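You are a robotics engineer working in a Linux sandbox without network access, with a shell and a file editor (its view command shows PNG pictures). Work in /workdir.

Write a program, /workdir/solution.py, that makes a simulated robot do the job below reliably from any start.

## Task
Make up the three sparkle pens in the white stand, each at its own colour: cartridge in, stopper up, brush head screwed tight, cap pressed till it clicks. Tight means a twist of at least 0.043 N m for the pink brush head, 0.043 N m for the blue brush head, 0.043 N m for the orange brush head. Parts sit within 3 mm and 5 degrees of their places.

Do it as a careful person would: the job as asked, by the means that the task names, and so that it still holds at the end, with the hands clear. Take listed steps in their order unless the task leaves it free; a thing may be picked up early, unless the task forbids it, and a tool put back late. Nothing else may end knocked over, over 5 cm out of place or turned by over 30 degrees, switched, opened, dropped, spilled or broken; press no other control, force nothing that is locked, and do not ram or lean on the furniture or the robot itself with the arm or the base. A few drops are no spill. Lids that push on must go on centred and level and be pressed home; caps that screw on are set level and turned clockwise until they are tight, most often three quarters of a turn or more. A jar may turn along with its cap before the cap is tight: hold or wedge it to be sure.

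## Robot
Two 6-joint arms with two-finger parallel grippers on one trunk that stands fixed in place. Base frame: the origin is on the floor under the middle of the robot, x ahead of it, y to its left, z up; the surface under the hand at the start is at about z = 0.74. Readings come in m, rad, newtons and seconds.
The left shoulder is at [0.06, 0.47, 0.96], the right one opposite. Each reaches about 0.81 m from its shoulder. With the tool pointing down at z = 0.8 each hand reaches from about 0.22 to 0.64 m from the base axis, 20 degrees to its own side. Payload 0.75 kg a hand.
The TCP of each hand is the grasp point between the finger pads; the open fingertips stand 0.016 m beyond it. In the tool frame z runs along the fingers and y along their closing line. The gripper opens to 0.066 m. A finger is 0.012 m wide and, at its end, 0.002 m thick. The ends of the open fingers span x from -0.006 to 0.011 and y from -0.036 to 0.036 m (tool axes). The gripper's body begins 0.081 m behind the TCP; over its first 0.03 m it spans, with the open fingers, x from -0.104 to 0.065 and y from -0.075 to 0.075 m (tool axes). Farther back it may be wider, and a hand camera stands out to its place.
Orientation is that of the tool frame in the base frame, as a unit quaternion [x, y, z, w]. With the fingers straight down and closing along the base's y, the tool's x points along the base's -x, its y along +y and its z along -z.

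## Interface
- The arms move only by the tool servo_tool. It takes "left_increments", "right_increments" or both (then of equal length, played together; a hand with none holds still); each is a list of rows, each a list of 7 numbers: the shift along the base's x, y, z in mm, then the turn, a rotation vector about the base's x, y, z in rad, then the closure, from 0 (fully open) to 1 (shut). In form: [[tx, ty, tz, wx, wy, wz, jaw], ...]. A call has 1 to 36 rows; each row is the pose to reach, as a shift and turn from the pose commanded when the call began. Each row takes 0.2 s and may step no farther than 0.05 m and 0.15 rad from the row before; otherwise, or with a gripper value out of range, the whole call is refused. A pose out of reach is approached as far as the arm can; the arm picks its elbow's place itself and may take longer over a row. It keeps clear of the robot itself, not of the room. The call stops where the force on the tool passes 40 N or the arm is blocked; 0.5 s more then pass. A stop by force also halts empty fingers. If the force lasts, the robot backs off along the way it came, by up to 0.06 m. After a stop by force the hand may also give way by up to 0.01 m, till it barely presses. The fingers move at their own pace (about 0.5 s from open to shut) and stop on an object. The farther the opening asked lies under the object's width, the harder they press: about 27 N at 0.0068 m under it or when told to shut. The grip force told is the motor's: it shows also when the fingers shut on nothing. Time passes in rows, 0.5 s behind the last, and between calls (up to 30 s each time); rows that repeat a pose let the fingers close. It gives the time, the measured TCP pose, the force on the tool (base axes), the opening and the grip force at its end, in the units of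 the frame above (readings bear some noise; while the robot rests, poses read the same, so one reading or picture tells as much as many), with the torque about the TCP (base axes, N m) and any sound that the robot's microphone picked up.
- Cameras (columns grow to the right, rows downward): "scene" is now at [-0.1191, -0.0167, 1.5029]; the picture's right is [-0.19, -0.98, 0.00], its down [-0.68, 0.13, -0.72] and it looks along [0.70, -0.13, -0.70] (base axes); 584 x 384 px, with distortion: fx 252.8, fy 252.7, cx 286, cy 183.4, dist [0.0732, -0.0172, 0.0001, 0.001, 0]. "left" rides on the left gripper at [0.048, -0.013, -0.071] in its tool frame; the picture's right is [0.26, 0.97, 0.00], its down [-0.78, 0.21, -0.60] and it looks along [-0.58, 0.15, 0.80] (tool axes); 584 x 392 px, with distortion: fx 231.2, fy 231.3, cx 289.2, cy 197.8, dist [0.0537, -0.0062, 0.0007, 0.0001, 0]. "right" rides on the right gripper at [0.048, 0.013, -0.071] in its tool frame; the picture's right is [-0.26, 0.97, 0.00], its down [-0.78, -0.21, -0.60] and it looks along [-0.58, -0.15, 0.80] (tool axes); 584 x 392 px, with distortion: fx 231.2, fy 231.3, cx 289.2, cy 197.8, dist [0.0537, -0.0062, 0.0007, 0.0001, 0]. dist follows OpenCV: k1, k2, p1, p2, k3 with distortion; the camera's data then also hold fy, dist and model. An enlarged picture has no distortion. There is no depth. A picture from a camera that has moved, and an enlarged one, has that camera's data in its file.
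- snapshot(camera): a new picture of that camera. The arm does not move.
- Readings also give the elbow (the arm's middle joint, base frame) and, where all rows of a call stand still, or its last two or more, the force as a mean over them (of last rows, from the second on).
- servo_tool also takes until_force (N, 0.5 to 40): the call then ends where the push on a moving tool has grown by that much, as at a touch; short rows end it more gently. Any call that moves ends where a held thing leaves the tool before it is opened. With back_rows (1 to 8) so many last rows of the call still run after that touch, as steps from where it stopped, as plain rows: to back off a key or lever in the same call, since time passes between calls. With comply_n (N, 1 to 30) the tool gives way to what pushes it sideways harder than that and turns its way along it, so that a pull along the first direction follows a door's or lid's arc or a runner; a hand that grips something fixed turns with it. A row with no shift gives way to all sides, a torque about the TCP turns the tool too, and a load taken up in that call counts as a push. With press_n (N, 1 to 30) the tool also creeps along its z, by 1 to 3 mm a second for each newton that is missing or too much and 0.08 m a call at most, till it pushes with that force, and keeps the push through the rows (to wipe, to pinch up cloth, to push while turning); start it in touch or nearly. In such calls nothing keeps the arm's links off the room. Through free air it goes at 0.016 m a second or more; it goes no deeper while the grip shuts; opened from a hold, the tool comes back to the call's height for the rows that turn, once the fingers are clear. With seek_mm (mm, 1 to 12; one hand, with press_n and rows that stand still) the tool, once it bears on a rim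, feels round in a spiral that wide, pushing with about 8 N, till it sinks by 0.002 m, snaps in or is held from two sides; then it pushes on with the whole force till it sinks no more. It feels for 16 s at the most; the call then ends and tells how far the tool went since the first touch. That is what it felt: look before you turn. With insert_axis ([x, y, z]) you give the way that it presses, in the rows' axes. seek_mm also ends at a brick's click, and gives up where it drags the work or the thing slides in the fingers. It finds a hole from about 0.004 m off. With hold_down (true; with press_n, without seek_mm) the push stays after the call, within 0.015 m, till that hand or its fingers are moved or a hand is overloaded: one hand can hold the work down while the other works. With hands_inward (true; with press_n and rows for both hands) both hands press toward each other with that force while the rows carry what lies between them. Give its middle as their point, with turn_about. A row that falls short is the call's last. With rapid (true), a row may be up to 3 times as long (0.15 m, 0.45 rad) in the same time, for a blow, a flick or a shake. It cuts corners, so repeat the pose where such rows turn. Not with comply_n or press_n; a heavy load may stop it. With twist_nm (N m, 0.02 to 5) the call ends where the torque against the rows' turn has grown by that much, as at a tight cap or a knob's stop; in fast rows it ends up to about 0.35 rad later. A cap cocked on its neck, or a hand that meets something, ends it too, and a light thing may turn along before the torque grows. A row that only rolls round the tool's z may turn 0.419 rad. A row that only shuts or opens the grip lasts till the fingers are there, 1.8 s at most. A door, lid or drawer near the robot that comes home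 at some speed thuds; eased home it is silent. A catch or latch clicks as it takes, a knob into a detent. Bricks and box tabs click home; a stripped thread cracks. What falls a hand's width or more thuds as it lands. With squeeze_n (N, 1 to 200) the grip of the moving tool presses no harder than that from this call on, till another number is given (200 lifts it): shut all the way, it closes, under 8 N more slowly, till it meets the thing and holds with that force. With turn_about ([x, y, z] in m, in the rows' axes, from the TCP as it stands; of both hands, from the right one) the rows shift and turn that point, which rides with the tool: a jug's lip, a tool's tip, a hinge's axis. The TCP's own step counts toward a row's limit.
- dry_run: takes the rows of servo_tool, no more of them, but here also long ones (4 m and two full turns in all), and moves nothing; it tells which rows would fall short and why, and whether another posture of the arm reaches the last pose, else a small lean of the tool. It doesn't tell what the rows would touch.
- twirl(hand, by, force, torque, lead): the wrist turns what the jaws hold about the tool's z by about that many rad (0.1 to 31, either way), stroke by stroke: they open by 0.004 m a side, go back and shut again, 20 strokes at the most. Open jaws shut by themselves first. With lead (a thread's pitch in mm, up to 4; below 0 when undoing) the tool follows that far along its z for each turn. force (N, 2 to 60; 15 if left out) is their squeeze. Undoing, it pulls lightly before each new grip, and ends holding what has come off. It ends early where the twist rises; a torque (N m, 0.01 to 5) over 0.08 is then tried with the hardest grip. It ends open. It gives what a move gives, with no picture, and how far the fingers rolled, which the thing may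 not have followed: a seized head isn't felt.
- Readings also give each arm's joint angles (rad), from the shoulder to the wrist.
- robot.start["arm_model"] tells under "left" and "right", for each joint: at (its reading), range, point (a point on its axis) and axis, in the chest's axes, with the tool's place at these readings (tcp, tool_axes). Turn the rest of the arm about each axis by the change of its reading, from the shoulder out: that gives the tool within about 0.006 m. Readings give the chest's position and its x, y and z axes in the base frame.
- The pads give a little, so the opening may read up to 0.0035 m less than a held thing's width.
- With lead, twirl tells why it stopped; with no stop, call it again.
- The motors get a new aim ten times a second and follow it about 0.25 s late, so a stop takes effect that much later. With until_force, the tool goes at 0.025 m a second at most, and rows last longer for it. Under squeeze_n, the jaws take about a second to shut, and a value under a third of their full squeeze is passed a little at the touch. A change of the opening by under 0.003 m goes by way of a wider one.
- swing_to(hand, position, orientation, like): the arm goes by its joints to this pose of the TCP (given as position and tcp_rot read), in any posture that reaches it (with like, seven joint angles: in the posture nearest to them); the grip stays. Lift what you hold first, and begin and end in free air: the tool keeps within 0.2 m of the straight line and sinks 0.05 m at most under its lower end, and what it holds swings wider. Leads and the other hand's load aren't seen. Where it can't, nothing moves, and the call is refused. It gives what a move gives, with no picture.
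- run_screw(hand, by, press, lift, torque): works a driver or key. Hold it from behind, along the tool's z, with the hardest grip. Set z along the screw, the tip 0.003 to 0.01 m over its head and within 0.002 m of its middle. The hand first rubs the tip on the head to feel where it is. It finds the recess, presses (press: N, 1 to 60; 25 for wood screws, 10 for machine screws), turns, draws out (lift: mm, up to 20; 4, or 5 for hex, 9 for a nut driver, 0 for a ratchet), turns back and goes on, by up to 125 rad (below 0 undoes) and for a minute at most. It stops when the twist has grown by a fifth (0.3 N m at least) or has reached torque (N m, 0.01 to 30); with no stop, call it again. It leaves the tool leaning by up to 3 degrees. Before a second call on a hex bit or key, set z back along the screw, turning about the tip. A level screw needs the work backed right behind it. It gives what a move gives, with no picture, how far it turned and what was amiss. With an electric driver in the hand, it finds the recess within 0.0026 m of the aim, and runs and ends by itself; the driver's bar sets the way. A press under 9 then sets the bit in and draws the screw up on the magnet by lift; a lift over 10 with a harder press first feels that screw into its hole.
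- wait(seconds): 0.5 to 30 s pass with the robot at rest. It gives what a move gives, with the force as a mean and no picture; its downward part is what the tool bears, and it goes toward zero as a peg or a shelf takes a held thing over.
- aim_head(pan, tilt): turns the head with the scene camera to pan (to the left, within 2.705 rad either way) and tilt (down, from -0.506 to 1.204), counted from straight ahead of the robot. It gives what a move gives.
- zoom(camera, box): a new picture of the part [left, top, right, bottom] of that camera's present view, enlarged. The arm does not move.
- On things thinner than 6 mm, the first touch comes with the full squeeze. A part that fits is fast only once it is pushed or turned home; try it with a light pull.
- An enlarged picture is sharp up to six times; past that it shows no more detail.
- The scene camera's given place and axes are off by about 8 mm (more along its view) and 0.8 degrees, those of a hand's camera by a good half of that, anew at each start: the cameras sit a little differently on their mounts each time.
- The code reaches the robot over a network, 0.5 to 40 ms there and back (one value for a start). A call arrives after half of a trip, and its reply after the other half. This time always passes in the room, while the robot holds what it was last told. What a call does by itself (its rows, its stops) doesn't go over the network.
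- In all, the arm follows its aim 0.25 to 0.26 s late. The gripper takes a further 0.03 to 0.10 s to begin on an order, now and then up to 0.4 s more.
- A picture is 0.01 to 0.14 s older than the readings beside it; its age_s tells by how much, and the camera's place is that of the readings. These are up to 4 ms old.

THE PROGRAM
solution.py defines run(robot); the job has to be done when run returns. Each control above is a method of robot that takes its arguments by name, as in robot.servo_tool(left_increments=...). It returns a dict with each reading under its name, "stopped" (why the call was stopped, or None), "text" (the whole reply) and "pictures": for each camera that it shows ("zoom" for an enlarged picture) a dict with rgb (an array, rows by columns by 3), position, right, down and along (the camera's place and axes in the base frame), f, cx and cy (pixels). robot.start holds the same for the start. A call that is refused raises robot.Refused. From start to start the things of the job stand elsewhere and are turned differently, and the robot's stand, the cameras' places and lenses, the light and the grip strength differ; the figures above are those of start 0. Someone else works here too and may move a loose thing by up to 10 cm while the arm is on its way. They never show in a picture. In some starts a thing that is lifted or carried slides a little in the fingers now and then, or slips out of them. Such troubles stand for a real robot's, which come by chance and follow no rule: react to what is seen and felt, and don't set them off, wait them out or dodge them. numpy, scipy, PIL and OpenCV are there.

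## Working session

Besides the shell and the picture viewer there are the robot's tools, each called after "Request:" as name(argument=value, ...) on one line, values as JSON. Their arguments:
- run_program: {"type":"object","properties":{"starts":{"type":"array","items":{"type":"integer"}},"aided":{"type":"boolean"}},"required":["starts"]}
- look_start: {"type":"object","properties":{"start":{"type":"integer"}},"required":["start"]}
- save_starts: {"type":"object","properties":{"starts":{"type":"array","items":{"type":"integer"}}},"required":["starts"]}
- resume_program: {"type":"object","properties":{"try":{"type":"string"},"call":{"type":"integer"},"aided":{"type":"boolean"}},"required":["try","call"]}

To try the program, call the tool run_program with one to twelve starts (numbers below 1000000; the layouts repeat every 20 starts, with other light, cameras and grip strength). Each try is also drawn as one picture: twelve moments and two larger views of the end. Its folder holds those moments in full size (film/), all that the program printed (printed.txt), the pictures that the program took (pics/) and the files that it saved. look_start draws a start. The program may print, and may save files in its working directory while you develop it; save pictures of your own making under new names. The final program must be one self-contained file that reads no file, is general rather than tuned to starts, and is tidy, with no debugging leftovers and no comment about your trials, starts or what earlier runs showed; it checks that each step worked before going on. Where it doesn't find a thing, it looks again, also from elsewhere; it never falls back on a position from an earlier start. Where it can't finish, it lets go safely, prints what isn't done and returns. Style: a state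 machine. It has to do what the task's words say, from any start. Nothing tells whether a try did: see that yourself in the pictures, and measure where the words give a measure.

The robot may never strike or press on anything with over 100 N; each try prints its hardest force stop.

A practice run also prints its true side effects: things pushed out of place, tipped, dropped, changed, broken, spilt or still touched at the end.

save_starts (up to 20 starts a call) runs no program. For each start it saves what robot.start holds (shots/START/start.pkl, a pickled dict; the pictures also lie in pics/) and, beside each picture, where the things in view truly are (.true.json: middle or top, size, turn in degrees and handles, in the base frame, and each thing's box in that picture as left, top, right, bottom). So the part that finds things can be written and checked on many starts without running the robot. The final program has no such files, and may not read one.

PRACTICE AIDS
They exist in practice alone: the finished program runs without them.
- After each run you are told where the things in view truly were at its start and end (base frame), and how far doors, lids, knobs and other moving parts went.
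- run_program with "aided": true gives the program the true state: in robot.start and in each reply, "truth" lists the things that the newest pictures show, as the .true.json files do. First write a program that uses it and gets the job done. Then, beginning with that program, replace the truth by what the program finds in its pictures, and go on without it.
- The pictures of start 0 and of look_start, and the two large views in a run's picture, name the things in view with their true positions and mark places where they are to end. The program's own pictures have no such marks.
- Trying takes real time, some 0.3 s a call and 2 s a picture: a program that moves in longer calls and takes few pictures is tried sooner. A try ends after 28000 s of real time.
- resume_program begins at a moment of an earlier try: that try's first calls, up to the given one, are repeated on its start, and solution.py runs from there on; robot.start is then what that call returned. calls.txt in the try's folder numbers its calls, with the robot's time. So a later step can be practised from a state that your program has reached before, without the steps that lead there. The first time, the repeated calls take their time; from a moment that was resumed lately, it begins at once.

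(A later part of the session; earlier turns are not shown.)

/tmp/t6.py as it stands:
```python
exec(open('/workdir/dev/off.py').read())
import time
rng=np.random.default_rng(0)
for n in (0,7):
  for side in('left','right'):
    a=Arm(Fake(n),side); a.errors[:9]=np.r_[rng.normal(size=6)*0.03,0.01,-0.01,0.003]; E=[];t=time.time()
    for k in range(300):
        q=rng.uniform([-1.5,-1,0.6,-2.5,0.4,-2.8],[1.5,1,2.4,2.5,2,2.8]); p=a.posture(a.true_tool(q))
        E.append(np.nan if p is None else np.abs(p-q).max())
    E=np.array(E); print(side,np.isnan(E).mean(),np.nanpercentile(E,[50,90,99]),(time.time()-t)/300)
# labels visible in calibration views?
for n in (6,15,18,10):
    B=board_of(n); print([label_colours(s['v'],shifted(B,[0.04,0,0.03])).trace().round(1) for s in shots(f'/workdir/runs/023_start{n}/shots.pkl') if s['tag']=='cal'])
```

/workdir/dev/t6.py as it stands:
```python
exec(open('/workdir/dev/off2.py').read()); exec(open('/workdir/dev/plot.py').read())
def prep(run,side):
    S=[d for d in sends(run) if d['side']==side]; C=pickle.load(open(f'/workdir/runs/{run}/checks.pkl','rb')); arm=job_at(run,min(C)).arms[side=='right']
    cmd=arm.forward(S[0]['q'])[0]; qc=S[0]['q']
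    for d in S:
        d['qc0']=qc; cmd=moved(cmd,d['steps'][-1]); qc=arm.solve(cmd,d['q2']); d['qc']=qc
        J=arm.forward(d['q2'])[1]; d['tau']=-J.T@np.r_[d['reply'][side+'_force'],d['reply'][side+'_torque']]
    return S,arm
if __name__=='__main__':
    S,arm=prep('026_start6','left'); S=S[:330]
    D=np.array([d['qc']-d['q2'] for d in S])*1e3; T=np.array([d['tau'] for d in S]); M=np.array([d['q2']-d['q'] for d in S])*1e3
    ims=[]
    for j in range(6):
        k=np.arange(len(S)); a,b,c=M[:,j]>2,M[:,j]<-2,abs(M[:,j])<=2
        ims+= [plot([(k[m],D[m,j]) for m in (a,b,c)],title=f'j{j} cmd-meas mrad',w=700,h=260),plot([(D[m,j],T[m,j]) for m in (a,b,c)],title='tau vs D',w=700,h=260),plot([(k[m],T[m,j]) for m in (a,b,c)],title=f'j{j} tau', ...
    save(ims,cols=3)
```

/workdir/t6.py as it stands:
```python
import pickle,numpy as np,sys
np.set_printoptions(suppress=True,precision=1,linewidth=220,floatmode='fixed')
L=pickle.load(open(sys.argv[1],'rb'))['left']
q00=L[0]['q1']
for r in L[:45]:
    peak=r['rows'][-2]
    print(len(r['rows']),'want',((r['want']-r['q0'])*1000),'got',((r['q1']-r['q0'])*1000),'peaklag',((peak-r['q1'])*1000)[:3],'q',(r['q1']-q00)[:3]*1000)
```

```bash
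cd /workdir; sed -n 420,651p src/e_job.py; cat dev/log.py
```

```text
        fit = max((self.refine(views, guess) for guess in guesses), key=lambda fit: fit.support)
        if fit.share < 0.35:
            raise Trouble("it is not where it was seen")
        self.loose[self.part] = frame = fit.frame
        if kind == "cap" and is_lying(frame):
            top_is_near = frame[:3, 2] @ (views[0].eye + views[1].eye - 2 * middle) > 0
            if not end_on or abs(frame[:3, 2] @ unit((views[0].eye + views[1].eye - 2 * middle) * [1, 1, 0])) < 0.8:
                return self.examine
            if end_is_closed(views, apply(frame, self.shape.length * top_is_near * UP), frame[:3, 2]) != top_is_near:
                self.loose[self.part] = turned_about(frame, np.pi * UP, apply(frame, self.shape.middle))
        return self.choose_grasp

    # states: bringing it to its place

    def choose_grasp(self):
        frame = self.loose[self.part]
        self.plan = self.plan_direct(frame) or self.plan_aside(frame)
        if self.plan is None:
            raise Trouble("neither hand can take it")
        return self.approach

    def approach(self):
        """Stand off the part, and see that it is still there."""
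        arm, frame = self.plan.arm, self.loose[self.part]
        self.park(self.other(arm))
        arm.set_jaws(self.handling.opening, squeeze_n=self.handling.squeeze)
        self.go(arm, standoff(self.plan.grasp))
        arm.send([np.zeros(6)])
        fit = self.refine([self.view_of(arm, frame, 12 * MM)], frame, spin=0.02)
        shift = apply(fit.frame, self.handling.height * UP) - apply(frame, self.handling.height * UP)
        if fit.share < 0.38 or np.linalg.norm(shift) > 6 * MM:
            return self.examine
        self.plan = self.plan._replace(grasp=shifted(self.plan.grasp, shift))
        self.loose[self.part] = shifted(frame, shift)
        return self.pick

    def pick(self):
        arm, grasp = self.plan.arm, self.plan.grasp
        self.reach_round(arm, grasp, self.plan.point)
        arm.set_jaws(0)
        if not 1.3 * self.shape.radius < arm.width < 2 * self.shape.radius + 2 * MM:
            raise Trouble("the fingers did not close on it")
        self.taken_from, self.misses = self.loose.pop(self.part), 0
        arm.carried = Carried(self.shape, inverse(grasp) @ self.taken_from)
        foot = arm.carried.held[:3, 3]
        for _ in range(4):
            arm.nudge(np.r_[arm.miss(grasp, foot)[:2], 9 * MM], foot)
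        return self.put_aside if self.plan.aside else self.align

    def put_down(self, arm, goal):
        tool, grip = goal @ inverse(arm.carried.held), self.plan.point
        self.go(arm, shifted(tool, 25 * MM * UP))
        arm.settle(shifted(tool, 15 * MM * UP), grip, within=2 * MM, height=4 * MM, tries=4)
        arm.lower(shifted(tool, -1 * MM * UP), grip, step=4 * MM, give=5 * MM)
        self.loose[self.part] = goal
        self.let_go(arm)

    def put_aside(self):
        self.put_down(self.plan.arm, self.plan.goal)
        return self.examine

    def holding_at(self, z):
        """The tool's pose that holds the part plumb over its place, with its foot at that height."""
        heading = heading_of(self.plan.goal[:3, 0])
        if self.part[1] == "barrel":
            heading -= (heading - heading_of(self.stand[:3, 0]) + 30) % 60 - 30
        return at_height(upright(self.place(), heading), z) @ inverse(self.plan.arm.carried.held)

    def measure_place(self, views):
        colour, kind = self.part
        slack = np.array([2, 2, 0.2]) * MM
        if kind == "barrel":
            empty = [("dim", SOCKET + socket) for other, socket in self.sockets.items() if (other, kind) not in self.mounted]
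            fit = fit_outline(views, empty, self.stand, doubt(slack, 1e-4, 0.02))
        else:
            base = (colour, "head" if kind == "cap" else "barrel")
            frame = self.mounted[base]
            fit = fit_outline(views, SHAPES[base[1]].painted(colour, STAND_Z - frame[2, 3]), frame, doubt(slack, 0.012))
        if fit.share < 0.33:
            raise Trouble("its place is not to be made out")
        if kind == "barrel":
            self.stand = fit.frame
        else:
            self.mounted[base] = fit.frame

    def measure_hold(self, arm, views):
        """Find how the part sits in the fingers: it may have slid along their pads and swung between them."""
        frame, (x, y, z), none = arm.tool @ arm.carried.held, arm.tool[:3, :3].T, np.zeros(3)
        spin = 0.12 if self.part[1] == "barrel" else 1e-4
        for wider in (1, 2.5):
            spread = np.c_[np.r_[x * 3 * MM * wider, none], np.r_[z * 3 * MM * wider, none], np.r_[y * 1 * MM, none],
                           np.r_[none, y * 0.05 * wider], np.r_[none, np.cross(y, UP) * 0.015], np.r_[none, UP * spin]]
            fit = fit_outline(views, self.shape.painted(self.part[0]), frame, spread, self.handling.height * UP)
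            if fit.share > 0.4:
                arm.carried = Carried(self.shape, inverse(arm.tool) @ fit.frame)
                return np.linalg.norm(fit.frame[:3, 3] - frame[:3, 3])
        raise Trouble("it is not to be made out in the fingers")

    def align(self):
        """Hold the part over its place, and measure both with two cameras."""
        arm, how = self.plan.arm, self.handling
        for _ in range(3):
            hover, last = self.holding_at(how.entry + HOVER), self.holding_at(how.release)
            if not np.isfinite(self.surroundings(ignore=self.pen()).merit(arm, [hover, last], how.opening)):
                raise Trouble("it sits in the fingers so that it can't be put in")
            self.go(arm, shifted(hover, 6 * MM * UP))
            entry = np.r_[self.place()[:2], how.entry]
            cameras = self.watch(arm, [hover, last, standoff(last)], entry + 10 * MM * UP)
            arm.settle(hover, arm.carried.held[:3, 3], within=1.5 * MM, height=3 * MM, tries=6)
            top = HOVER + min(self.shape.length, 60 * MM)
            views = [camera.look(self.board, around(upright(entry), -52 * MM, top, 14 * MM)) for camera in cameras]
            self.measure_place(views)
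            if self.measure_hold(arm, views) < 4 * MM:
                break
        return self.insert

    def insert(self):
        arm, how, kind = self.plan.arm, self.handling, self.part[1]
        foot, rim = arm.carried.held[:3, 3], how.entry - 12 * MM * (kind == "cap")
        arm.settle(self.holding_at(how.entry + 18 * MM), foot, within=0.8 * MM, height=5 * MM, tries=6)
        arm.lower(self.holding_at(rim + 4 * MM), foot, step=5 * MM)
        arm.settle(self.holding_at(rim + 3 * MM), foot, within=0.45 * MM)
        arm.lower(self.holding_at(min(how.caught, rim) - 4 * MM), foot, step=2 * MM, steer=0.5, give=6 * MM)
        if apply(arm.tool, foot)[2] > how.caught:
            self.misses += 1
            arm.travel([self.holding_at(how.entry + HOVER)], pace=8 * MM)
            if self.misses > 3:
                raise Trouble("it does not go in")
            return self.align
        if kind != "head":
            arm.lower(self.holding_at(how.release), foot, step=7 * MM, steer=0.4, give=10 * MM)
        if kind == "cap":
            return self.press
        self.mounted[self.part] = at_height(arm.tool @ arm.carried.held, how.seat)
        self.let_go(arm)
        return self.inspect

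    def press(self):
        """Push the cap down, a newton or so at a time, till it clicks."""
        arm, how = self.plan.arm, self.handling
        seated, foot, clicked, pushed = self.holding_at(how.seat), arm.carried.held[:3, 3], False, 0
        while not clicked and pushed < 75 * MM and arm.miss(seated, foot)[2] < 7 * MM:
            before = arm.tool[2, 3]
            reply = arm.send([np.r_[0.5 * arm.miss(seated, foot)[:2], -3 * MM, 0, 0, 0]])
            clicked = any(sound in reply["text"] for sound in ("snap", "click"))
            pushed += 3 * MM - (before - arm.tool[2, 3])
        for _ in range(int(pushed / (4 * MM))):
            if arm.miss(seated, foot)[2] < -1.5 * MM:
                break
            arm.send([np.r_[0.5 * arm.miss(seated, foot)[:2], 4 * MM, 0, 0, 0]])
        self.mounted[self.part] = at_height(arm.tool @ arm.carried.held, how.seat)
        self.fastened = clicked
        self.let_go(arm)
        return self.inspect

    def screw(self):
        """Turn the head stroke by stroke till the fingers slip on it, at well over the torque that is asked."""
        how = self.handling
        centre = np.r_[self.place()[:2], TIGHT_Z + 16 * MM]
        arm, tools = self.plan_strokes(centre)
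        self.park(self.other(arm))
        arm.set_jaws(how.opening, squeeze_n=how.squeeze)
        self.go(arm, standoff(tools[0]))
        self.reach_round(arm, tools[0], how.point)
        torques, turned = [], 0
        while True:
            arm.set_jaws(0)
            if abs(arm.width - 17.5 * MM) > 2.5 * MM:
                raise Trouble("the fingers did not close on it")
            arm.travel(tools[1:])
            torques.append(arm.send([np.zeros(6)] * 3)[arm.side + "_torque"][2])
            turned += 10 * (len(tools) - 1)
            arm.set_jaws(how.opening)
            held_back = len(torques) > 4 and min(torques[-2:]) - np.median(torques[:-2]) > TIGHT_TORQUE
            if held_back or turned > 1.6 * THREAD:
                break
            arm.travel(tools[-2::-1])
            arm.settle(tools[0], how.point, within=1.3 * MM, height=2 * MM, angle=0.03, tries=5)
        self.mounted[self.part] = at_height(self.mounted[self.part], TIGHT_Z)
        self.plan, self.fastened = self.plan._replace(arm=arm), True
        self.let_go(arm)
        return self.inspect

    def inspect(self):
        """See with both cameras whether the part sits where it belongs."""
        arm, (colour, kind), frame = self.plan.arm, self.part, self.mounted[self.part]
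        frame = upright(np.r_[self.place()[:2], frame[2, 3]], heading_of(frame[:3, 0]))
        sunk = max(0, self.handling.entry - frame[2, 3]) * self.shape.long
        points = around(frame, sunk - 8 * MM, self.shape.length + 14 * MM, 14 * MM)
        views = [camera.look(self.board, points) for camera in self.watch(arm, [arm.tool], points.mean(0))]
        pieces = [piece for piece in self.shape.painted(colour, sunk) if np.ptp(piece[1][:, 2]) > 0]
        fit = fit_outline(views, pieces, frame, doubt(np.array([1.5, 1.5, 3]) * MM, 0.03, 0.03 * (kind == "barrel") + 1e-4),
                          (sunk + self.shape.length) / 2 * UP)
        high = fit.frame[2, 3] - frame[2, 3]
        fastened, self.fastened = self.fastened, False
        if fit.share < 0.36:
            del self.mounted[self.part]
            raise Trouble("it is not in its place")
        self.mounted[self.part] = fit.frame
        if kind == "head" and not fastened and high < 2 * MM:
            return self.screw
        if high < (1.2 if fastened else 2.5) * MM and fastened == (kind in ("head", "cap")):
            self.done.add(self.part)
            print(f"{colour} {kind}: in place")
            return self.survey
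        self.failures[self.part] = self.failures.get(self.part, 0) + 1
        if self.failures[self.part] >= ATTEMPTS:
            return self.survey
        if kind == "head" and fastened:
            return self.screw
        self.loose[self.part] = self.mounted.pop(self.part)
        return self.choose_grasp

    def recover(self):
        """Put down what is held, let go of what is not, and start over with a fresh look."""
        if not self.steps:
            return self.clear_view if self.failures[None] < 3 else None
        for arm in self.arms:
            if arm.carried:
                carried, arm.carried = arm.carried, None
                arm.travel([shifted(arm.tool, 20 * MM * UP)], pace=8 * MM)
                options = self.free_poses(arm, self.taken_from, carried.held)
                if options and arm.width > self.shape.radius:
                    arm.carried = carried
                    self.put_down(arm, options[0][1])
            if arm.tool[2, 3] < 0.92 or arm.width < 20 * MM:
                self.let_go(arm)
        return self.survey


def run(robot):
    Job(robot).run()


# ================= dev harness (not part of the final program)
import pickle,time,traceback
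np.set_printoptions(suppress=True,precision=1,linewidth=200)
LOG=open('log.txt','w'); SHOTS=[]; JOB=[None]; T0=time.time(); TRUTH=[]
def log(*a): print(*a,file=LOG,flush=True)
def clock(): return max(a.reply['clock'] for a in JOB[0].arms)
def brief(f): return f"{(f[:3,3]/MM).round(1)} ax{np.degrees(f[:2,2]).round(1)} h{heading_of(f[:3,0] if not is_lying(f) else f[:3,2]):.1f}"
_fit=fit_outline
def fit_outline(views,pieces,frame,spread,pivot=None):
    r=_fit(views,pieces,frame,spread,pivot)
    import sys; who=sys._getframe(1).f_code.co_name
    for v in views:
        if not hasattr(v,'no'):
            v.no=len(SHOTS); d={k:x for k,x in v.__dict__.items() if k!='paints'}; d['rgb']=cv2.imencode('.png',v.rgb)[1]; SHOTS.append(d)
    FITS.append(dict(who=who,views=[v.no for v in views],pieces=pieces,frame=frame,spread=spread,pivot=pivot,fit=tuple(r),part=JOB[0].part))
    log(f'   fit#{len(FITS)-1} {who} {brief(r.frame)} d{((r.frame-frame)[:3,3]/MM).round(1)} share {r.share:.2f} len {r.support/MM:.0f}')
    return r
FITS=[]
def _wrap(cls,name,after):
    f=getattr(cls,name)
    def g(self,*a,**k):
        n=CALLS[0]; r=f(self,*a,**k); after(self,r,CALLS[0]-n,*a,**k); return r
    setattr(cls,name,g)
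CALLS=[0]
def _sent(self,r,n,steps,**k):
    extra=[l for l in r['text'].split('\n') if not l.startswith(('left','right','chest','head pan','clock'))]
    if extra: log('   !!',self.side,extra)
    if VERB: log('      ',self.side[0],len(steps),(steps[-1][:3]/MM).round(1),(self.tool[:3,3]/MM).round(1),r[self.side+'_force'],r[self.side+'_torque'],self.width)
VERB=False
_wrap(Arm,'send',_sent)
SENDS=[]; _send=Arm.send
def send(self,steps,**k):
    import sys; d=dict(side=self.side,q=self.q,load=self.load.copy(),steps=np.array(steps),jaw=self.jaw,state=STATE[0],call=CALLS[0]+BASE[0]+1,who=[sys._getframe(i).f_code.co_name for i in (1,2)],carried=bool(self.carried),errors=self.errors)
    if d['who'][0]=='nudge': L=sys._getframe(1).f_locals; d['shift']=L['shift']; d['point']=L['in_tool']; d['spin']=L['spin']
    try: return _send(self,steps,**k)
    finally: d.update(q2=self.q,reply={k:x for k,x in self.reply.items() if k.startswith(self.side) or k=='clock'}); SENDS.append(d)
Arm.send=send
_wrap(Arm,'settle',lambda s,r,n,t,p,**k: log(f'   settle {r} n{n} miss{(s.miss(t,p)/MM).round(1)} rot{np.degrees(gap(t,s.tool)[3:]).round(1)}'))
_wrap(Arm,'lower',lambda s,r,n,t,p,**k: log(f'   lower {r} n{n} miss{(s.miss(t,p)/MM).round(1)} F{s.reply[s.side+"_force"]}'))
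_wrap(Arm,'set_jaws',lambda s,r,n,w,**k: w==0 and log(f'   shut {s.width/MM:.1f} {s.reply[s.side+"_finger_force"]}N'))
def tl(t): return f"h{heading_of(np.cross(t[:3,1],UP)):.0f} t{np.degrees(np.arccos(-t[2,2]))*np.sign(np.cross(t[:3,1],UP)@t[:3,2]):.0f}"
_wrap(Job,'plan_strokes',lambda s,r,n,c: log('   strokes',r[0].side,tl(r[1][0]),tl(r[1][-1])))
_wrap(Job,'watch',lambda s,r,n,w,t,p: log('   watch',len(r),tl(r[-1].tool),f'{np.linalg.norm(apply(r[-1].tool,r[-1].mount[:3,3])-p):.2f}'))
_wrap(Job,'take_stock',lambda s,r,n,v: log('   stock',r,brief(s.stand) if r else '',' '.join(f"{c[0]}{k[:3]}({f[0,3]/MM:.0f},{f[1,3]/MM:.0f}{'L%.0f'%heading_of(f[:3,2]) if is_lying(f) else ''})" for (c,k),f in s.loose.items()),len(s.fixtures)))
_stock=Job.take_stock
def take_stock(self,view):
    r=_stock(self,view); d={k:x for k,x in view.__dict__.items() if k!='paints'}; d['rgb']=cv2.imencode('.jpg',view.rgb,[cv2.IMWRITE_JPEG_QUALITY,95])[1]; SHOTS.append(d); log('   pano shot',len(SHOTS)-1); return r
Job.take_stock=take_stock
class Proxy:
    def __init__(s,r): s.r=r; s.Refused=r.Refused; s.start=r.start
    def __getattr__(s,n):
        f=getattr(s.r,n)
        def g(**k):
            CALLS[0]+=1; r=f(**k)
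            if n=='servo_tool' and len(k.get('left_increments',k.get('right_increments')))==3 and STATE[0]=='screw' and k.get('left_increments',k.get('right_increments'))[0][6]==1:
                sd='left' if 'left_increments' in k else 'right'; log('   torque',r[sd+'_torque'],r[sd+'_force'],r[sd+'_grip_width'])
            if r.get('truth'): TRUTH[:]=r['truth']
            return r
        return g
STATE=['']
def _state(name):
    f=getattr(Job,name)
    def g(self):
        STATE[0]=name
        rb=self.robot; self.robot=None
        for a in self.arms: a.robot=None
        st=dict(self.__dict__,arms=[dict(a.__dict__,carried=a.carried and a.carried.held) for a in self.arms],plan=self.plan and tuple(self.plan._replace(arm=self.plan.arm.side)))
        CHECKS[CALLS[0]+BASE[0]]=pickle.dumps((name,st)); self.robot=rb
        for a in self.arms: a.robot=rb
        log(f'[{CALLS[0]+BASE[0]} t={clock():.0f} r={time.time()-T0:.0f}] {name} {self.part}')
        try: r=f(self)
        except Exception as e: log('   EXC',repr(e)); raise
        if name=='choose_grasp': p=self.plan; log(f'   plan {p.merit:.1f} {p.arm.side} {tl(p.grasp)} -> {tl(p.goal@inverse(self.loose[self.part])@p.grasp)} aside={p.aside}')
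        if name=='calibrate': [log('   cal',len(a.sightings),np.degrees(a.errors[:6]),a.errors[6:12]/MM) for a in self.arms]
        if STOP and STOP(self,name): return None
        return r
    setattr(Job,name,g)
CHECKS={}; BASE=[0]; STOP=None; RESUME=None
for _n in 'clear_view find_board calibrate survey search examine choose_grasp approach pick put_aside align insert press screw inspect recover'.split(): _state(_n)
def run(robot):
    robot=Proxy(robot)
    if RESUME:
        name,st=pickle.loads(pickle.load(open(f'/workdir/runs/{RESUME[0]}/checks.pkl','rb'))[RESUME[1]]); BASE[0]=RESUME[1]
        job=Job.__new__(Job); job.__dict__.update(st); job.robot=robot; arms=[]
        for d in st['arms']:
            a=Arm.__new__(Arm); a.__dict__.update(d); a.robot=robot; a.carried=None if d['carried'] is None else Carried(SHAPES[job.part[1]],d['carried']); arms.append(a)
        job.arms=arms
        if job.plan: job.plan=Plan(*job.plan); job.plan=job.plan._replace(arm=arms[job.plan.arm=='right'])
        first=getattr(job,name); job.clear_view=first
    else: job=Job(robot)
    JOB[0]=job
    try: job.run()
    finally:
        pickle.dump((SHOTS,FITS),open('fits.pkl','wb')); pickle.dump((SENDS,robot.start.get('arm_model'),robot.start.get('chest position')),open('sends.pkl','wb')); pickle.dump(CHECKS,open('checks.pkl','wb')); log('end',clock(),time.time()-T0)
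```

```bash
cd /workdir; cat src/d_room.py; sed -n 1,130p src/a_geom.py
```

```text
# ---------------------------------------------------------------- keeping clear

DECK_EDGE, DECK_Z = 0.195, 0.84        # the robot's own deck
# The hand as another hand must see it: balls in the tool's frame.
HAND_BALLS = np.array([(5, 0, -5, 42), (5, 0, -45, 58), (5, 48, -85, 48), (5, -48, -85, 48), (-65, 0, -105, 52),
                       (35, 0, -90, 45), (0, 0, -150, 55), (0, 0, -200, 55)]) * MM


@lru_cache(maxsize=None)
def hand_blocks(opening):
    """Half the hand (y > 0) at that opening in mm, as convex blocks: their corners and their faces."""
    finger = [(x, opening / 2 + y, z) for z, xs, ys in ((17, (-1, 10.5), (0, 2)), (-40, (-24, 38), (0, 17.5)),
                                                        (-60, (-24, 38), (0, 22))) for x in xs for y in ys]
    boxes = [((-25, 37), (-1, 75), (-110, -58)), ((0, 65), (-1, 30), (-111, -70)),
             ((-104, 0), (-1, 35), (-135, -81)), ((-45, 45), (-1, 45), (-230, -110))]
    blocks = [np.array(corners, float) * MM for corners in [finger] + [list(product(*box)) for box in boxes]]
    corners = np.concatenate(blocks)
    return np.r_[corners, corners * [1, -1, 1]], [np.unique(ConvexHull(b).equations.round(6), axis=0) for b in blocks]


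class Carried(NamedTuple):
    shape: Shape
    held: np.ndarray            # the part's pose in the tool's frame


class Surroundings:
    """What one hand has to keep clear of: the floor and a cloud of balls."""

    def __init__(self, board, balls):
        self.board, self.balls = board, balls

    def above_floor(self, points):
        return points[:, 2] - np.where(points[:, 0] < DECK_EDGE, DECK_Z, floor_under(self.board, points))

    def clearance(self, tool, opening, carried=None):
        corners, blocks = hand_blocks(round(opening / MM))
        least = (self.above_floor(apply(tool, corners)) + 10 * MM * (corners[:, 2] > 0)).min()
        balls = self.balls[np.linalg.norm(self.balls[:, :3] - tool[:3, 3] + 0.08 * tool[:3, 2], axis=1) < 0.23]
        local = (balls[:, :3] - tool[:3, 3]) @ tool[:3, :3]
        local[:, 1] = np.abs(local[:, 1])
        for faces in blocks:
            least = ((local @ faces[:, :3].T + faces[:, 3]).max(1) - balls[:, 3]).min(initial=least)
        if carried:
            part = carried.shape.balls(tool @ carried.held)
            least = min(least, (self.above_floor(part[:, :3]) - part[:, 3]).min())
            least = (cdist(part[:, :3], balls[:, :3]) - part[:, 3:] - balls[:, 3]).min(initial=least)
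        return least

    def merit(self, arm, tools, opening, enough=14 * MM):
        """How well the arm takes all these poses: clear of things, not stretched, its wrist little twisted."""
        postures = [arm.posture(tool) for tool in tools]
        if any(q is None for q in postures):
            return -np.inf
        clear = min(self.clearance(tool, opening) for tool in tools)
        if clear < enough / 10:
            return -np.inf
        strain = max(5 * ramp(q[2], 1.0, 0.5) ** 2 + 4 * ramp(q[4], 0.6, 0.3) + abs(q[3]) + 0.5 * abs(q[5])
                     for q in postures)
        return 15 * np.sqrt(min(clear / enough, 1)) - strain

    def in_sight(self, eye, point):
        line = point + np.linspace(25 * MM / np.linalg.norm(eye - point), 0.8, 20)[:, None] * (eye - point)
        return (cdist(line, self.balls[:, :3]) - self.balls[:, 3]).min() > 8 * MM

    def route(self, arm, target):
        """Poses that lead the hand and what it carries to the target, as low as is safe."""
        opening = max(arm.width, (1 - arm.jaw) * OPENING)

        def clearance(tools):
            return min(self.clearance(tool, opening, arm.carried) for tool in tools)

        def raised(tool, lift):
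            inward = unit((arm.points[1] - tool[:3, 3]) * [1, 1, 0])
            plumb = arm.posture(shifted(tool, lift * UP))
            return arm.posture(shifted(tool, lift * (UP + 0.6 * inward))) if plumb is None else plumb

        needed, best = min(25 * MM, clearance([arm.tool, target]) - 1 * MM), (2 * MM, None)
        for up, down in sorted(product((0, 0.04, 0.08, 0.13, 0.19), repeat=2), key=sum):
            stops = [arm.q, raised(arm.tool, up) if up else arm.q, raised(target, down), arm.posture(target)]
            if any(q is None for q in stops):
                continue
            tools = [arm.true_tool(q) for a, b in zip(stops, stops[1:])
                     for q in np.linspace(a, b, int(np.ceil(np.abs(b - a).max() / 0.06)) + 1)[1:]] + [target]
            clear = clearance(tools)
            if clear >= needed:
                return tools
            best = max(best, (clear, tools), key=lambda option: option[0])
        if best[1] is None:
            raise Trouble(f"the {arm.side} hand has no clear way")
        return best[1]


def camera_on(arm, point, heading, elevation, distance):
    """The tool's pose that has its camera see the point clear of the fingers, looking toward heading."""
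    way = tool_pose(point, heading, 90 - elevation)[:3, 2]
    return tool_pose(point - distance * way, heading, 72 - elevation, arm.mount[:3, 3])


def best_of(options):
    """The (merit, ...) with the highest merit; None where none is feasible."""
    best = max(options, key=lambda option: option[0], default=(-np.inf,))
    return best if np.isfinite(best[0]) else None
from functools import lru_cache
from itertools import product
from typing import NamedTuple

import cv2
import numpy as np
from scipy.ndimage import gaussian_filter1d
from scipy.spatial import ConvexHull
from scipy.spatial.distance import cdist
from scipy.spatial.transform import Rotation

MM = 0.001
UP = np.array([0.0, 0.0, 1.0])
BOARD_Z = 0.752            # the board's face; all heights are reckoned from it
TABLE_Z = BOARD_Z - 12 * MM
BOARD_HALF = np.array([165, 360]) * MM
GRID = 25.4 * MM           # pitch of the grid printed on the board


class Trouble(Exception):
    """A step did not go as it should."""


# ---------------------------------------------------------------- geometry

def unit(v):
    return v / np.linalg.norm(v, axis=-1, keepdims=True)


def turn(vector):
    return cv2.Rodrigues(np.asarray(vector, float))[0]


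def turn_vector(matrix):
    return Rotation.from_matrix(matrix).as_rotvec()


def pose(rotation=np.eye(3), position=(0, 0, 0)):
    u, _, vt = np.linalg.svd(rotation)
    result = np.eye(4)
    result[:3, :3], result[:3, 3] = u @ vt, position
    return result


def inverse(frame):
    return pose(frame[:3, :3].T, -frame[:3, :3].T @ frame[:3, 3])


def apply(frame, points):
    return np.asarray(points, float) @ frame[:3, :3].T + frame[:3, 3]


def shifted(frame, shift):
    return pose(frame[:3, :3], frame[:3, 3] + shift)


def turned_about(frame, vector, point):
    rotation = turn(vector)
    return pose(rotation @ frame[:3, :3], point + rotation @ (frame[:3, 3] - point))


def gap(target, frame):
    """The shift and the turn, in base axes, that lead from frame to target."""
    return np.r_[target[:3, 3] - frame[:3, 3], turn_vector(target[:3, :3] @ frame[:3, :3].T)]


def moved(frame, step):
    return pose(turn(step[3:]) @ frame[:3, :3], frame[:3, 3] + step[:3])


def upright(position, heading=0.0):
    return pose(turn(UP * np.radians(heading)), position)


def heading_of(vector):
    return np.degrees(np.arctan2(vector[1], vector[0]))


def angle_about(axis, start, end):
    return np.arctan2(axis @ np.cross(start, end), start @ end - (axis @ start) * (axis @ end))


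def lattice(half, pitch):
    """Points of a level rectangle round the origin, as an array of rows (x) by columns (y)."""
    x, y = [np.arange(-round(h / pitch), round(h / pitch) + 1) * pitch for h in half]
    return np.stack(np.broadcast_arrays(x[:, None], y[None], 0.0), -1)


def tool_pose(point, heading, tilt, in_tool=(0, 0, 0)):
    """Jaws level, fingers leaning tilt degrees from plumb toward heading, in_tool on point."""
    h, t = np.radians([heading, tilt])
    z = np.array([np.sin(t) * np.cos(h), np.sin(t) * np.sin(h), -np.cos(t)])
    y = np.array([-np.sin(h), np.cos(h), 0.0])
    rotation = np.c_[np.cross(y, z), y, z]
    return pose(rotation, point - rotation @ np.asarray(in_tool, float))


# ---------------------------------------------------------------- cameras

# Each colour's direction in log chroma (red and blue over green), and the level from which it counts as that colour.
TINTS = {"pink": ((0.8, 0.8), 0.19), "blue": ((-0.6, 0.6), 0.10), "orange": ((0.85, -0.15), 0.24)}


def ramp(values, low, high):
    return np.clip((values - low) / (high - low), 0, 1).astype(np.float32)


class View:
    """A picture together with the pose of the camera that took it."""

    def __init__(self, picture):
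        self.rgb = picture["rgb"]
        self.told = pose(np.c_[picture["right"], picture["down"], picture["along"]], picture["position"])
        self.frame = self.told
        self.f = picture["f"]
        self.matrix = np.array([[self.f, 0, picture["cx"]], [0, picture.get("fy", self.f), picture["cy"]], [0, 0, 1]])
        self.dist = np.array(picture.get("dist", np.zeros(5)), float)
        self.ground = np.array([60.0, 60.0, 65.0])
        self.paints = {}

    @property
    def eye(self):
        return self.frame[:3, 3]

    def project(self, points):
        c = (np.asarray(points, float) - self.eye) @ self.frame[:3, :3]
        depth = np.maximum(c[..., 2], 0.3 * np.linalg.norm(c, axis=-1))
        x, y = c[..., 0] / depth, c[..., 1] / depth
        k1, k2, p1, p2 = self.dist[:4]
        r2 = x * x + y * y
```

```bash
cd /workdir; grep -v "stock\|pano\|stops so far" runs/026_start18/log.txt | awk '/^\[8[0-9][0-9] /{f=1} f' | head -90 | cut -c1-200
```

```text
[818 t=886 r=737] inspect ('pink', 'head')
   watch 2 h-60 t29 0.27
   fit#60 inspect [451.6  71.2 845.1] ax[0.2 0.3] h134.7 d[-0.3 -0.3  0.1] share 0.68 len 134
[822 t=886 r=742] screw ('pink', 'head')
   strokes left h0 t25 h-90 t25
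   settle True n0 miss[-0.  -0.7 -0.4] rot[-0.2 -0.2  0.1]
   lower True n5 miss[ 0.1  0.3 -0.5] F[1.1, -0.5, 2.2]
   settle True n0 miss[ 0.1  0.3 -0.5] rot[ 0.5  0.4 -0.3]
   shut 17.1 17.6N
   torque [-0.01, -0.25, 0.09] [-3.8, 3.3, 0.5] 0.0171
   settle True n2 miss[0.  1.3 1. ] rot[-0.6 -0.1  0.3]
   shut 17.3 17.8N
   torque [-0.01, -0.26, 0.08] [-4.8, 2.8, -0.9] 0.0174
   settle True n3 miss[ 0.6  0.5 -0.1] rot[-0.7 -0.9  0.6]
   shut 17.1 17.5N
   torque [0.0, -0.31, 0.07] [-4.1, 3.4, 0.7] 0.0171
   settle True n3 miss[-0.  -0.1 -0.4] rot[-0.8 -0.2  0.4]
   shut 17.5 16.9N
   torque [-0.04, -0.29, 0.08] [-3.5, 3.1, 0.0] 0.0175
   settle True n4 miss[-0.1  0.2 -0.1] rot[-1.2 -0.7  0.2]
   shut 17.5 17.5N
   torque [0.02, -0.28, 0.09] [-2.7, 2.2, 0.4] 0.0176
   settle True n4 miss[-0.4 -0.6 -0.9] rot[-0.8 -0.6  0.2]
   shut 17.3 17.2N
   torque [0.12, -0.24, 0.05] [-1.9, 1.1, 0.0] 0.0173
   settle True n3 miss[0.6 0.8 1.8] rot[-1.2  0.4  0.3]
   shut 17.3 16.7N
   torque [-0.02, -0.3, 0.06] [-3.8, 3.1, 0.1] 0.0169
   settle True n3 miss[ 0.6 -0.1  0.2] rot[-0.7 -0.3  0.7]
   shut 17.5 15.9N
   torque [-0.02, -0.29, 0.06] [-4.5, 3.4, 0.1] 0.0175
   settle False n5 miss[-0.6 -0.6  0.1] rot[-1.1  0.3  0.1]
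   shut 17.3 17.5N
   torque [-0.03, -0.25, 0.05] [-3.9, 2.8, 0.8] 0.0173
   settle True n3 miss[0.3 0.1 0.9] rot[-0.6 -0.4  0.1]
   shut 17.4 16.4N
   torque [0.01, -0.26, 0.14] [-4.6, 2.5, -0.1] 0.0174
   settle True n4 miss[ 0.2 -0.1  0.2] rot[-0.8 -0.8  0.5]
   shut 17.3 17.2N
   torque [0.01, 0.12, 0.0] [-2.9, 0.1, 1.5] 0.0091
   settle True n3 miss[0.7 0.4 0.2] rot[-1.  -0.5 -0.2]
   shut 17.6 17.8N
   torque [0.08, -0.17, 0.12] [-5.6, 4.8, -0.4] 0.0174
   settle True n3 miss[0.  0.9 0.4] rot[-0.8 -0.5  0.2]
   shut 17.2 17.3N
   torque [-0.09, -0.02, 0.07] [-5.6, 0.7, 1.0] 0.0094
   settle True n3 miss[-0.1  0.7  0.9] rot[-1.  -0.4 -0.2]
   shut 17.5 17.6N
   torque [0.06, -0.26, 0.13] [-4.1, 4.2, -1.1] 0.0176
   settle True n3 miss[ 0.5 -0.   0.7] rot[-0.5 -0.5  0.2]
   shut 17.4 17.7N
   torque [0.01, -0.06, 0.05] [-4.8, 1.1, 1.4] 0.0
   settle True n2 miss[-0.   1.1  0.7] rot[-0.3 -0.8  0.3]
   shut 0.1 14.7N
   EXC Trouble('the fingers did not close on it')
[955 t=1140 r=964] recover ('pink', 'head')
[957 t=1143 r=966] survey ('pink', 'head')
[959 t=1150 r=969] inspect ('pink', 'head')
   watch 2 h-30 t29 0.19
   fit#61 inspect [453.8  76.9 843.1] ax[-0.2 -0.4] h134.7 d[ 2.   5.4 -1.9] share 0.30 len 25
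   EXC Trouble('it is not in its place')
[965 t=1157 r=978] recover ('pink', 'head')
[965 t=1157 r=978] survey ('pink', 'head')
[973 t=1164 r=985] search ('pink', 'head')
[978 t=1171 r=991] examine ('pink', 'head')
   fit#62 refine [ 427.2 -169.3  752. ] ax[ 0.1 -0. ] h0.0 d[ 2.6 -6.9  0. ] share 0.33 len 64
   EXC Trouble('it is not where it was seen')
[986 t=1189 r=1007] recover ('pink', 'head')
[988 t=1194 r=1008] survey ('pink', 'head')
[996 t=1201 r=1017] choose_grasp ('pink', 'head')
   plan 22.0 right h105 t30 -> h60 t30 aside=False
[996 t=1201 r=1021] approach ('pink', 'head')
   fit#63 refine [ 425.8 -165.1  752. ] ax[-0.   0.1] h0.0 d[ 1.2 -2.7 -0. ] share 0.24 len 24
[1001 t=1211 r=1028] examine ('pink', 'head')
   fit#64 refine [ 427.2 -169.5  752. ] ax[ 0.1 -0. ] h0.0 d[ 2.6 -7.   0. ] share 0.32 len 62
   EXC Trouble('it is not where it was seen')
[1009 t=1232 r=1044] recover ('pink', 'head')
[1011 t=1237 r=1046] survey ('pink', 'head')
[1019 t=1243 r=1054] choose_grasp ('pink', 'head')
   plan 22.0 right h105 t30 -> h60 t30 aside=False
[1019 t=1243 r=1056] approach ('pink', 'head')
   fit#65 refine [ 426.4 -165.3  752. ] ax[-0.   0.1] h0.0 d[ 1.8 -2.8 -0. ] share 0.28 len 27
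[1024 t=1254 r=1064] examine ('pink', 'head')
   fit#66 refine [ 427.2 -169.2  752. ] ax[0. 0.] h-0.0 d[ 2.6 -6.8  0. ] share 0.32 len 62
   EXC Trouble('it is not where it was seen')
[1032 t=1274 r=1083] recover ('pink', 'head')
[1034 t=1279 r=1086] survey ('pink', 'head')
[1042 t=1285 r=1093] search ('pink', 'head')
   EXC Trouble('it is not to be found')
[1095 t=1378 r=1165] recover ('pink', 'head')
```

```bash
cd /workdir; ls runs/026_start18; ls runs/026_start18/film; cat dev/off2.py; cat dev/t9.py
```

```text
calls.txt
checks.pkl
film
film.png
fits.pkl
log.txt
pics
printed.txt
sends.pkl
solution.py
00_0s.png
01_51s.png
02_100s.png
03_202s.png
04_300s.png
05_437s.png
06_591s.png
07_706s.png
08_811s.png
09_1110s.png
10_1285s.png
11_1487s.png
exec(open('/workdir/dev/off.py').read())
exec(open('/workdir/src/e_job.py').read())
def pic(path):
    J=json.load(open(path[:-4]+'.json')); J['rgb']=np.array(Image.open(path).convert('RGB')); return J
class Replay:
    def __init__(s,run,first):
        s.files=sorted(glob.glob(f'/workdir/runs/{run}/pics/*.png')); s.k=[i for i,f in enumerate(s.files) if int(os.path.basename(f)[:-4].split('_')[0])>=first][0]
    def nxt(s):
        f=s.files[s.k]; s.k+=1; return pic(f)
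    def snapshot(s,camera): return dict(pictures={camera:s.nxt()})
    def zoom(s,camera,box): return dict(pictures=dict(zoom=s.nxt()))
def job_at(run,call):
    name,st=pickle.loads(pickle.load(open(f'/workdir/runs/{run}/checks.pkl','rb'))[call])
    job=Job.__new__(Job); job.__dict__.update(st); arms=[]
    for d in st['arms']:
        a=Arm.__new__(Arm); a.__dict__.update(d); a.carried=None if d['carried'] is None else Carried(SHAPES[job.part[1]],d['carried']); arms.append(a)
    job.arms=arms
    if job.plan: job.plan=Plan(*job.plan); job.plan=job.plan._replace(arm=arms[job.plan.arm=='right'])
    return job
def fits(run):
    S,F=pickle.load(open(f'/workdir/runs/{run}/fits.pkl','rb')); V=[]
    for d in S:
        v=View.__new__(View); v.__dict__.update(d); v.rgb=cv2.imdecode(d['rgb'],1); v.paints={}; V.append(v)
    return V,F
def sends(run):
    S,model,chest=pickle.load(open(f'/workdir/runs/{run}/sends.pkl','rb')); return S
exec(open('/workdir/dev/t6.py').read().split("if __name__")[0])
rows=[]; SW={}
for run in ('026_start6','026_start15','026_start18'):
  for side in ('left','right'):
    S,arm=prep(run,side); n=0; sw=[[] for j in range(6)]
    for p,d in zip(S,S[1:]):
        n=n+1 if d['who'][1]=='lower' and d['who'][0]=='nudge' else 0
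        if n and d['reply'][side+'_force'][2]<3.6 and d['state'] in('pick','insert','screw'):
            a,b=arm.forward(d['q'])[0],arm.forward(d['q2'])[0]; got=apply(b,d['point'])-apply(a,d['point'])
            r=unit((a[:3,3]-arm.points[0])*[1,1,0]); B=np.array([r,np.cross(UP,r),UP])
            if got[2]<0.5*d['shift'][2] or n<3: rows.append([n,np.linalg.norm(d['point'])/MM,*(B@d['shift']/MM),*(B@got/MM)])
        A,M,P=d['qc']-d['qc0'],d['q2']-d['q'],p['q2']-p['q']
        if d['who'][0]=='nudge' and p['who'][0]=='nudge' and abs(d['reply'][side+'_force'][2])<3.6 and abs(p['reply'][side+'_force'][2])<3.6:
            for j in range(6):
                if abs(M[j])>2e-3 and abs(P[j])>2e-3 and M[j]*P[j]<0: sw[j].append((A[j]-M[j])*np.sign(M[j])*500)
    print(run,side,' '.join('%.1f±%.1f(%d)'%(np.median(x),np.std(x),len(x)) if x else '-' for x in sw))
R=np.array(rows)
for n in (1,2,3,4):
  for lo,hi in ((0,3),(3,6),(6,11)):
    x=R[(np.minimum(R[:,0],4)==n)&(-R[:,4]>=lo)&(-R[:,4]<hi)]
    if len(x)>8:
        out=[]
        for k in (0,1):
            c=np.polyfit(x[:,2+k],x[:,5+k],1); out.append('gain %.2f bias %.2f sd %.2f'%(*c,np.std(x[:,5+k]-np.polyval(c,x[:,2+k]))))
        print(n,(lo,hi),len(x),'radial',out[0],'| tang',out[1],'| z ratio %.2f'%(x[:,7].mean()/x[:,4].mean()))
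```

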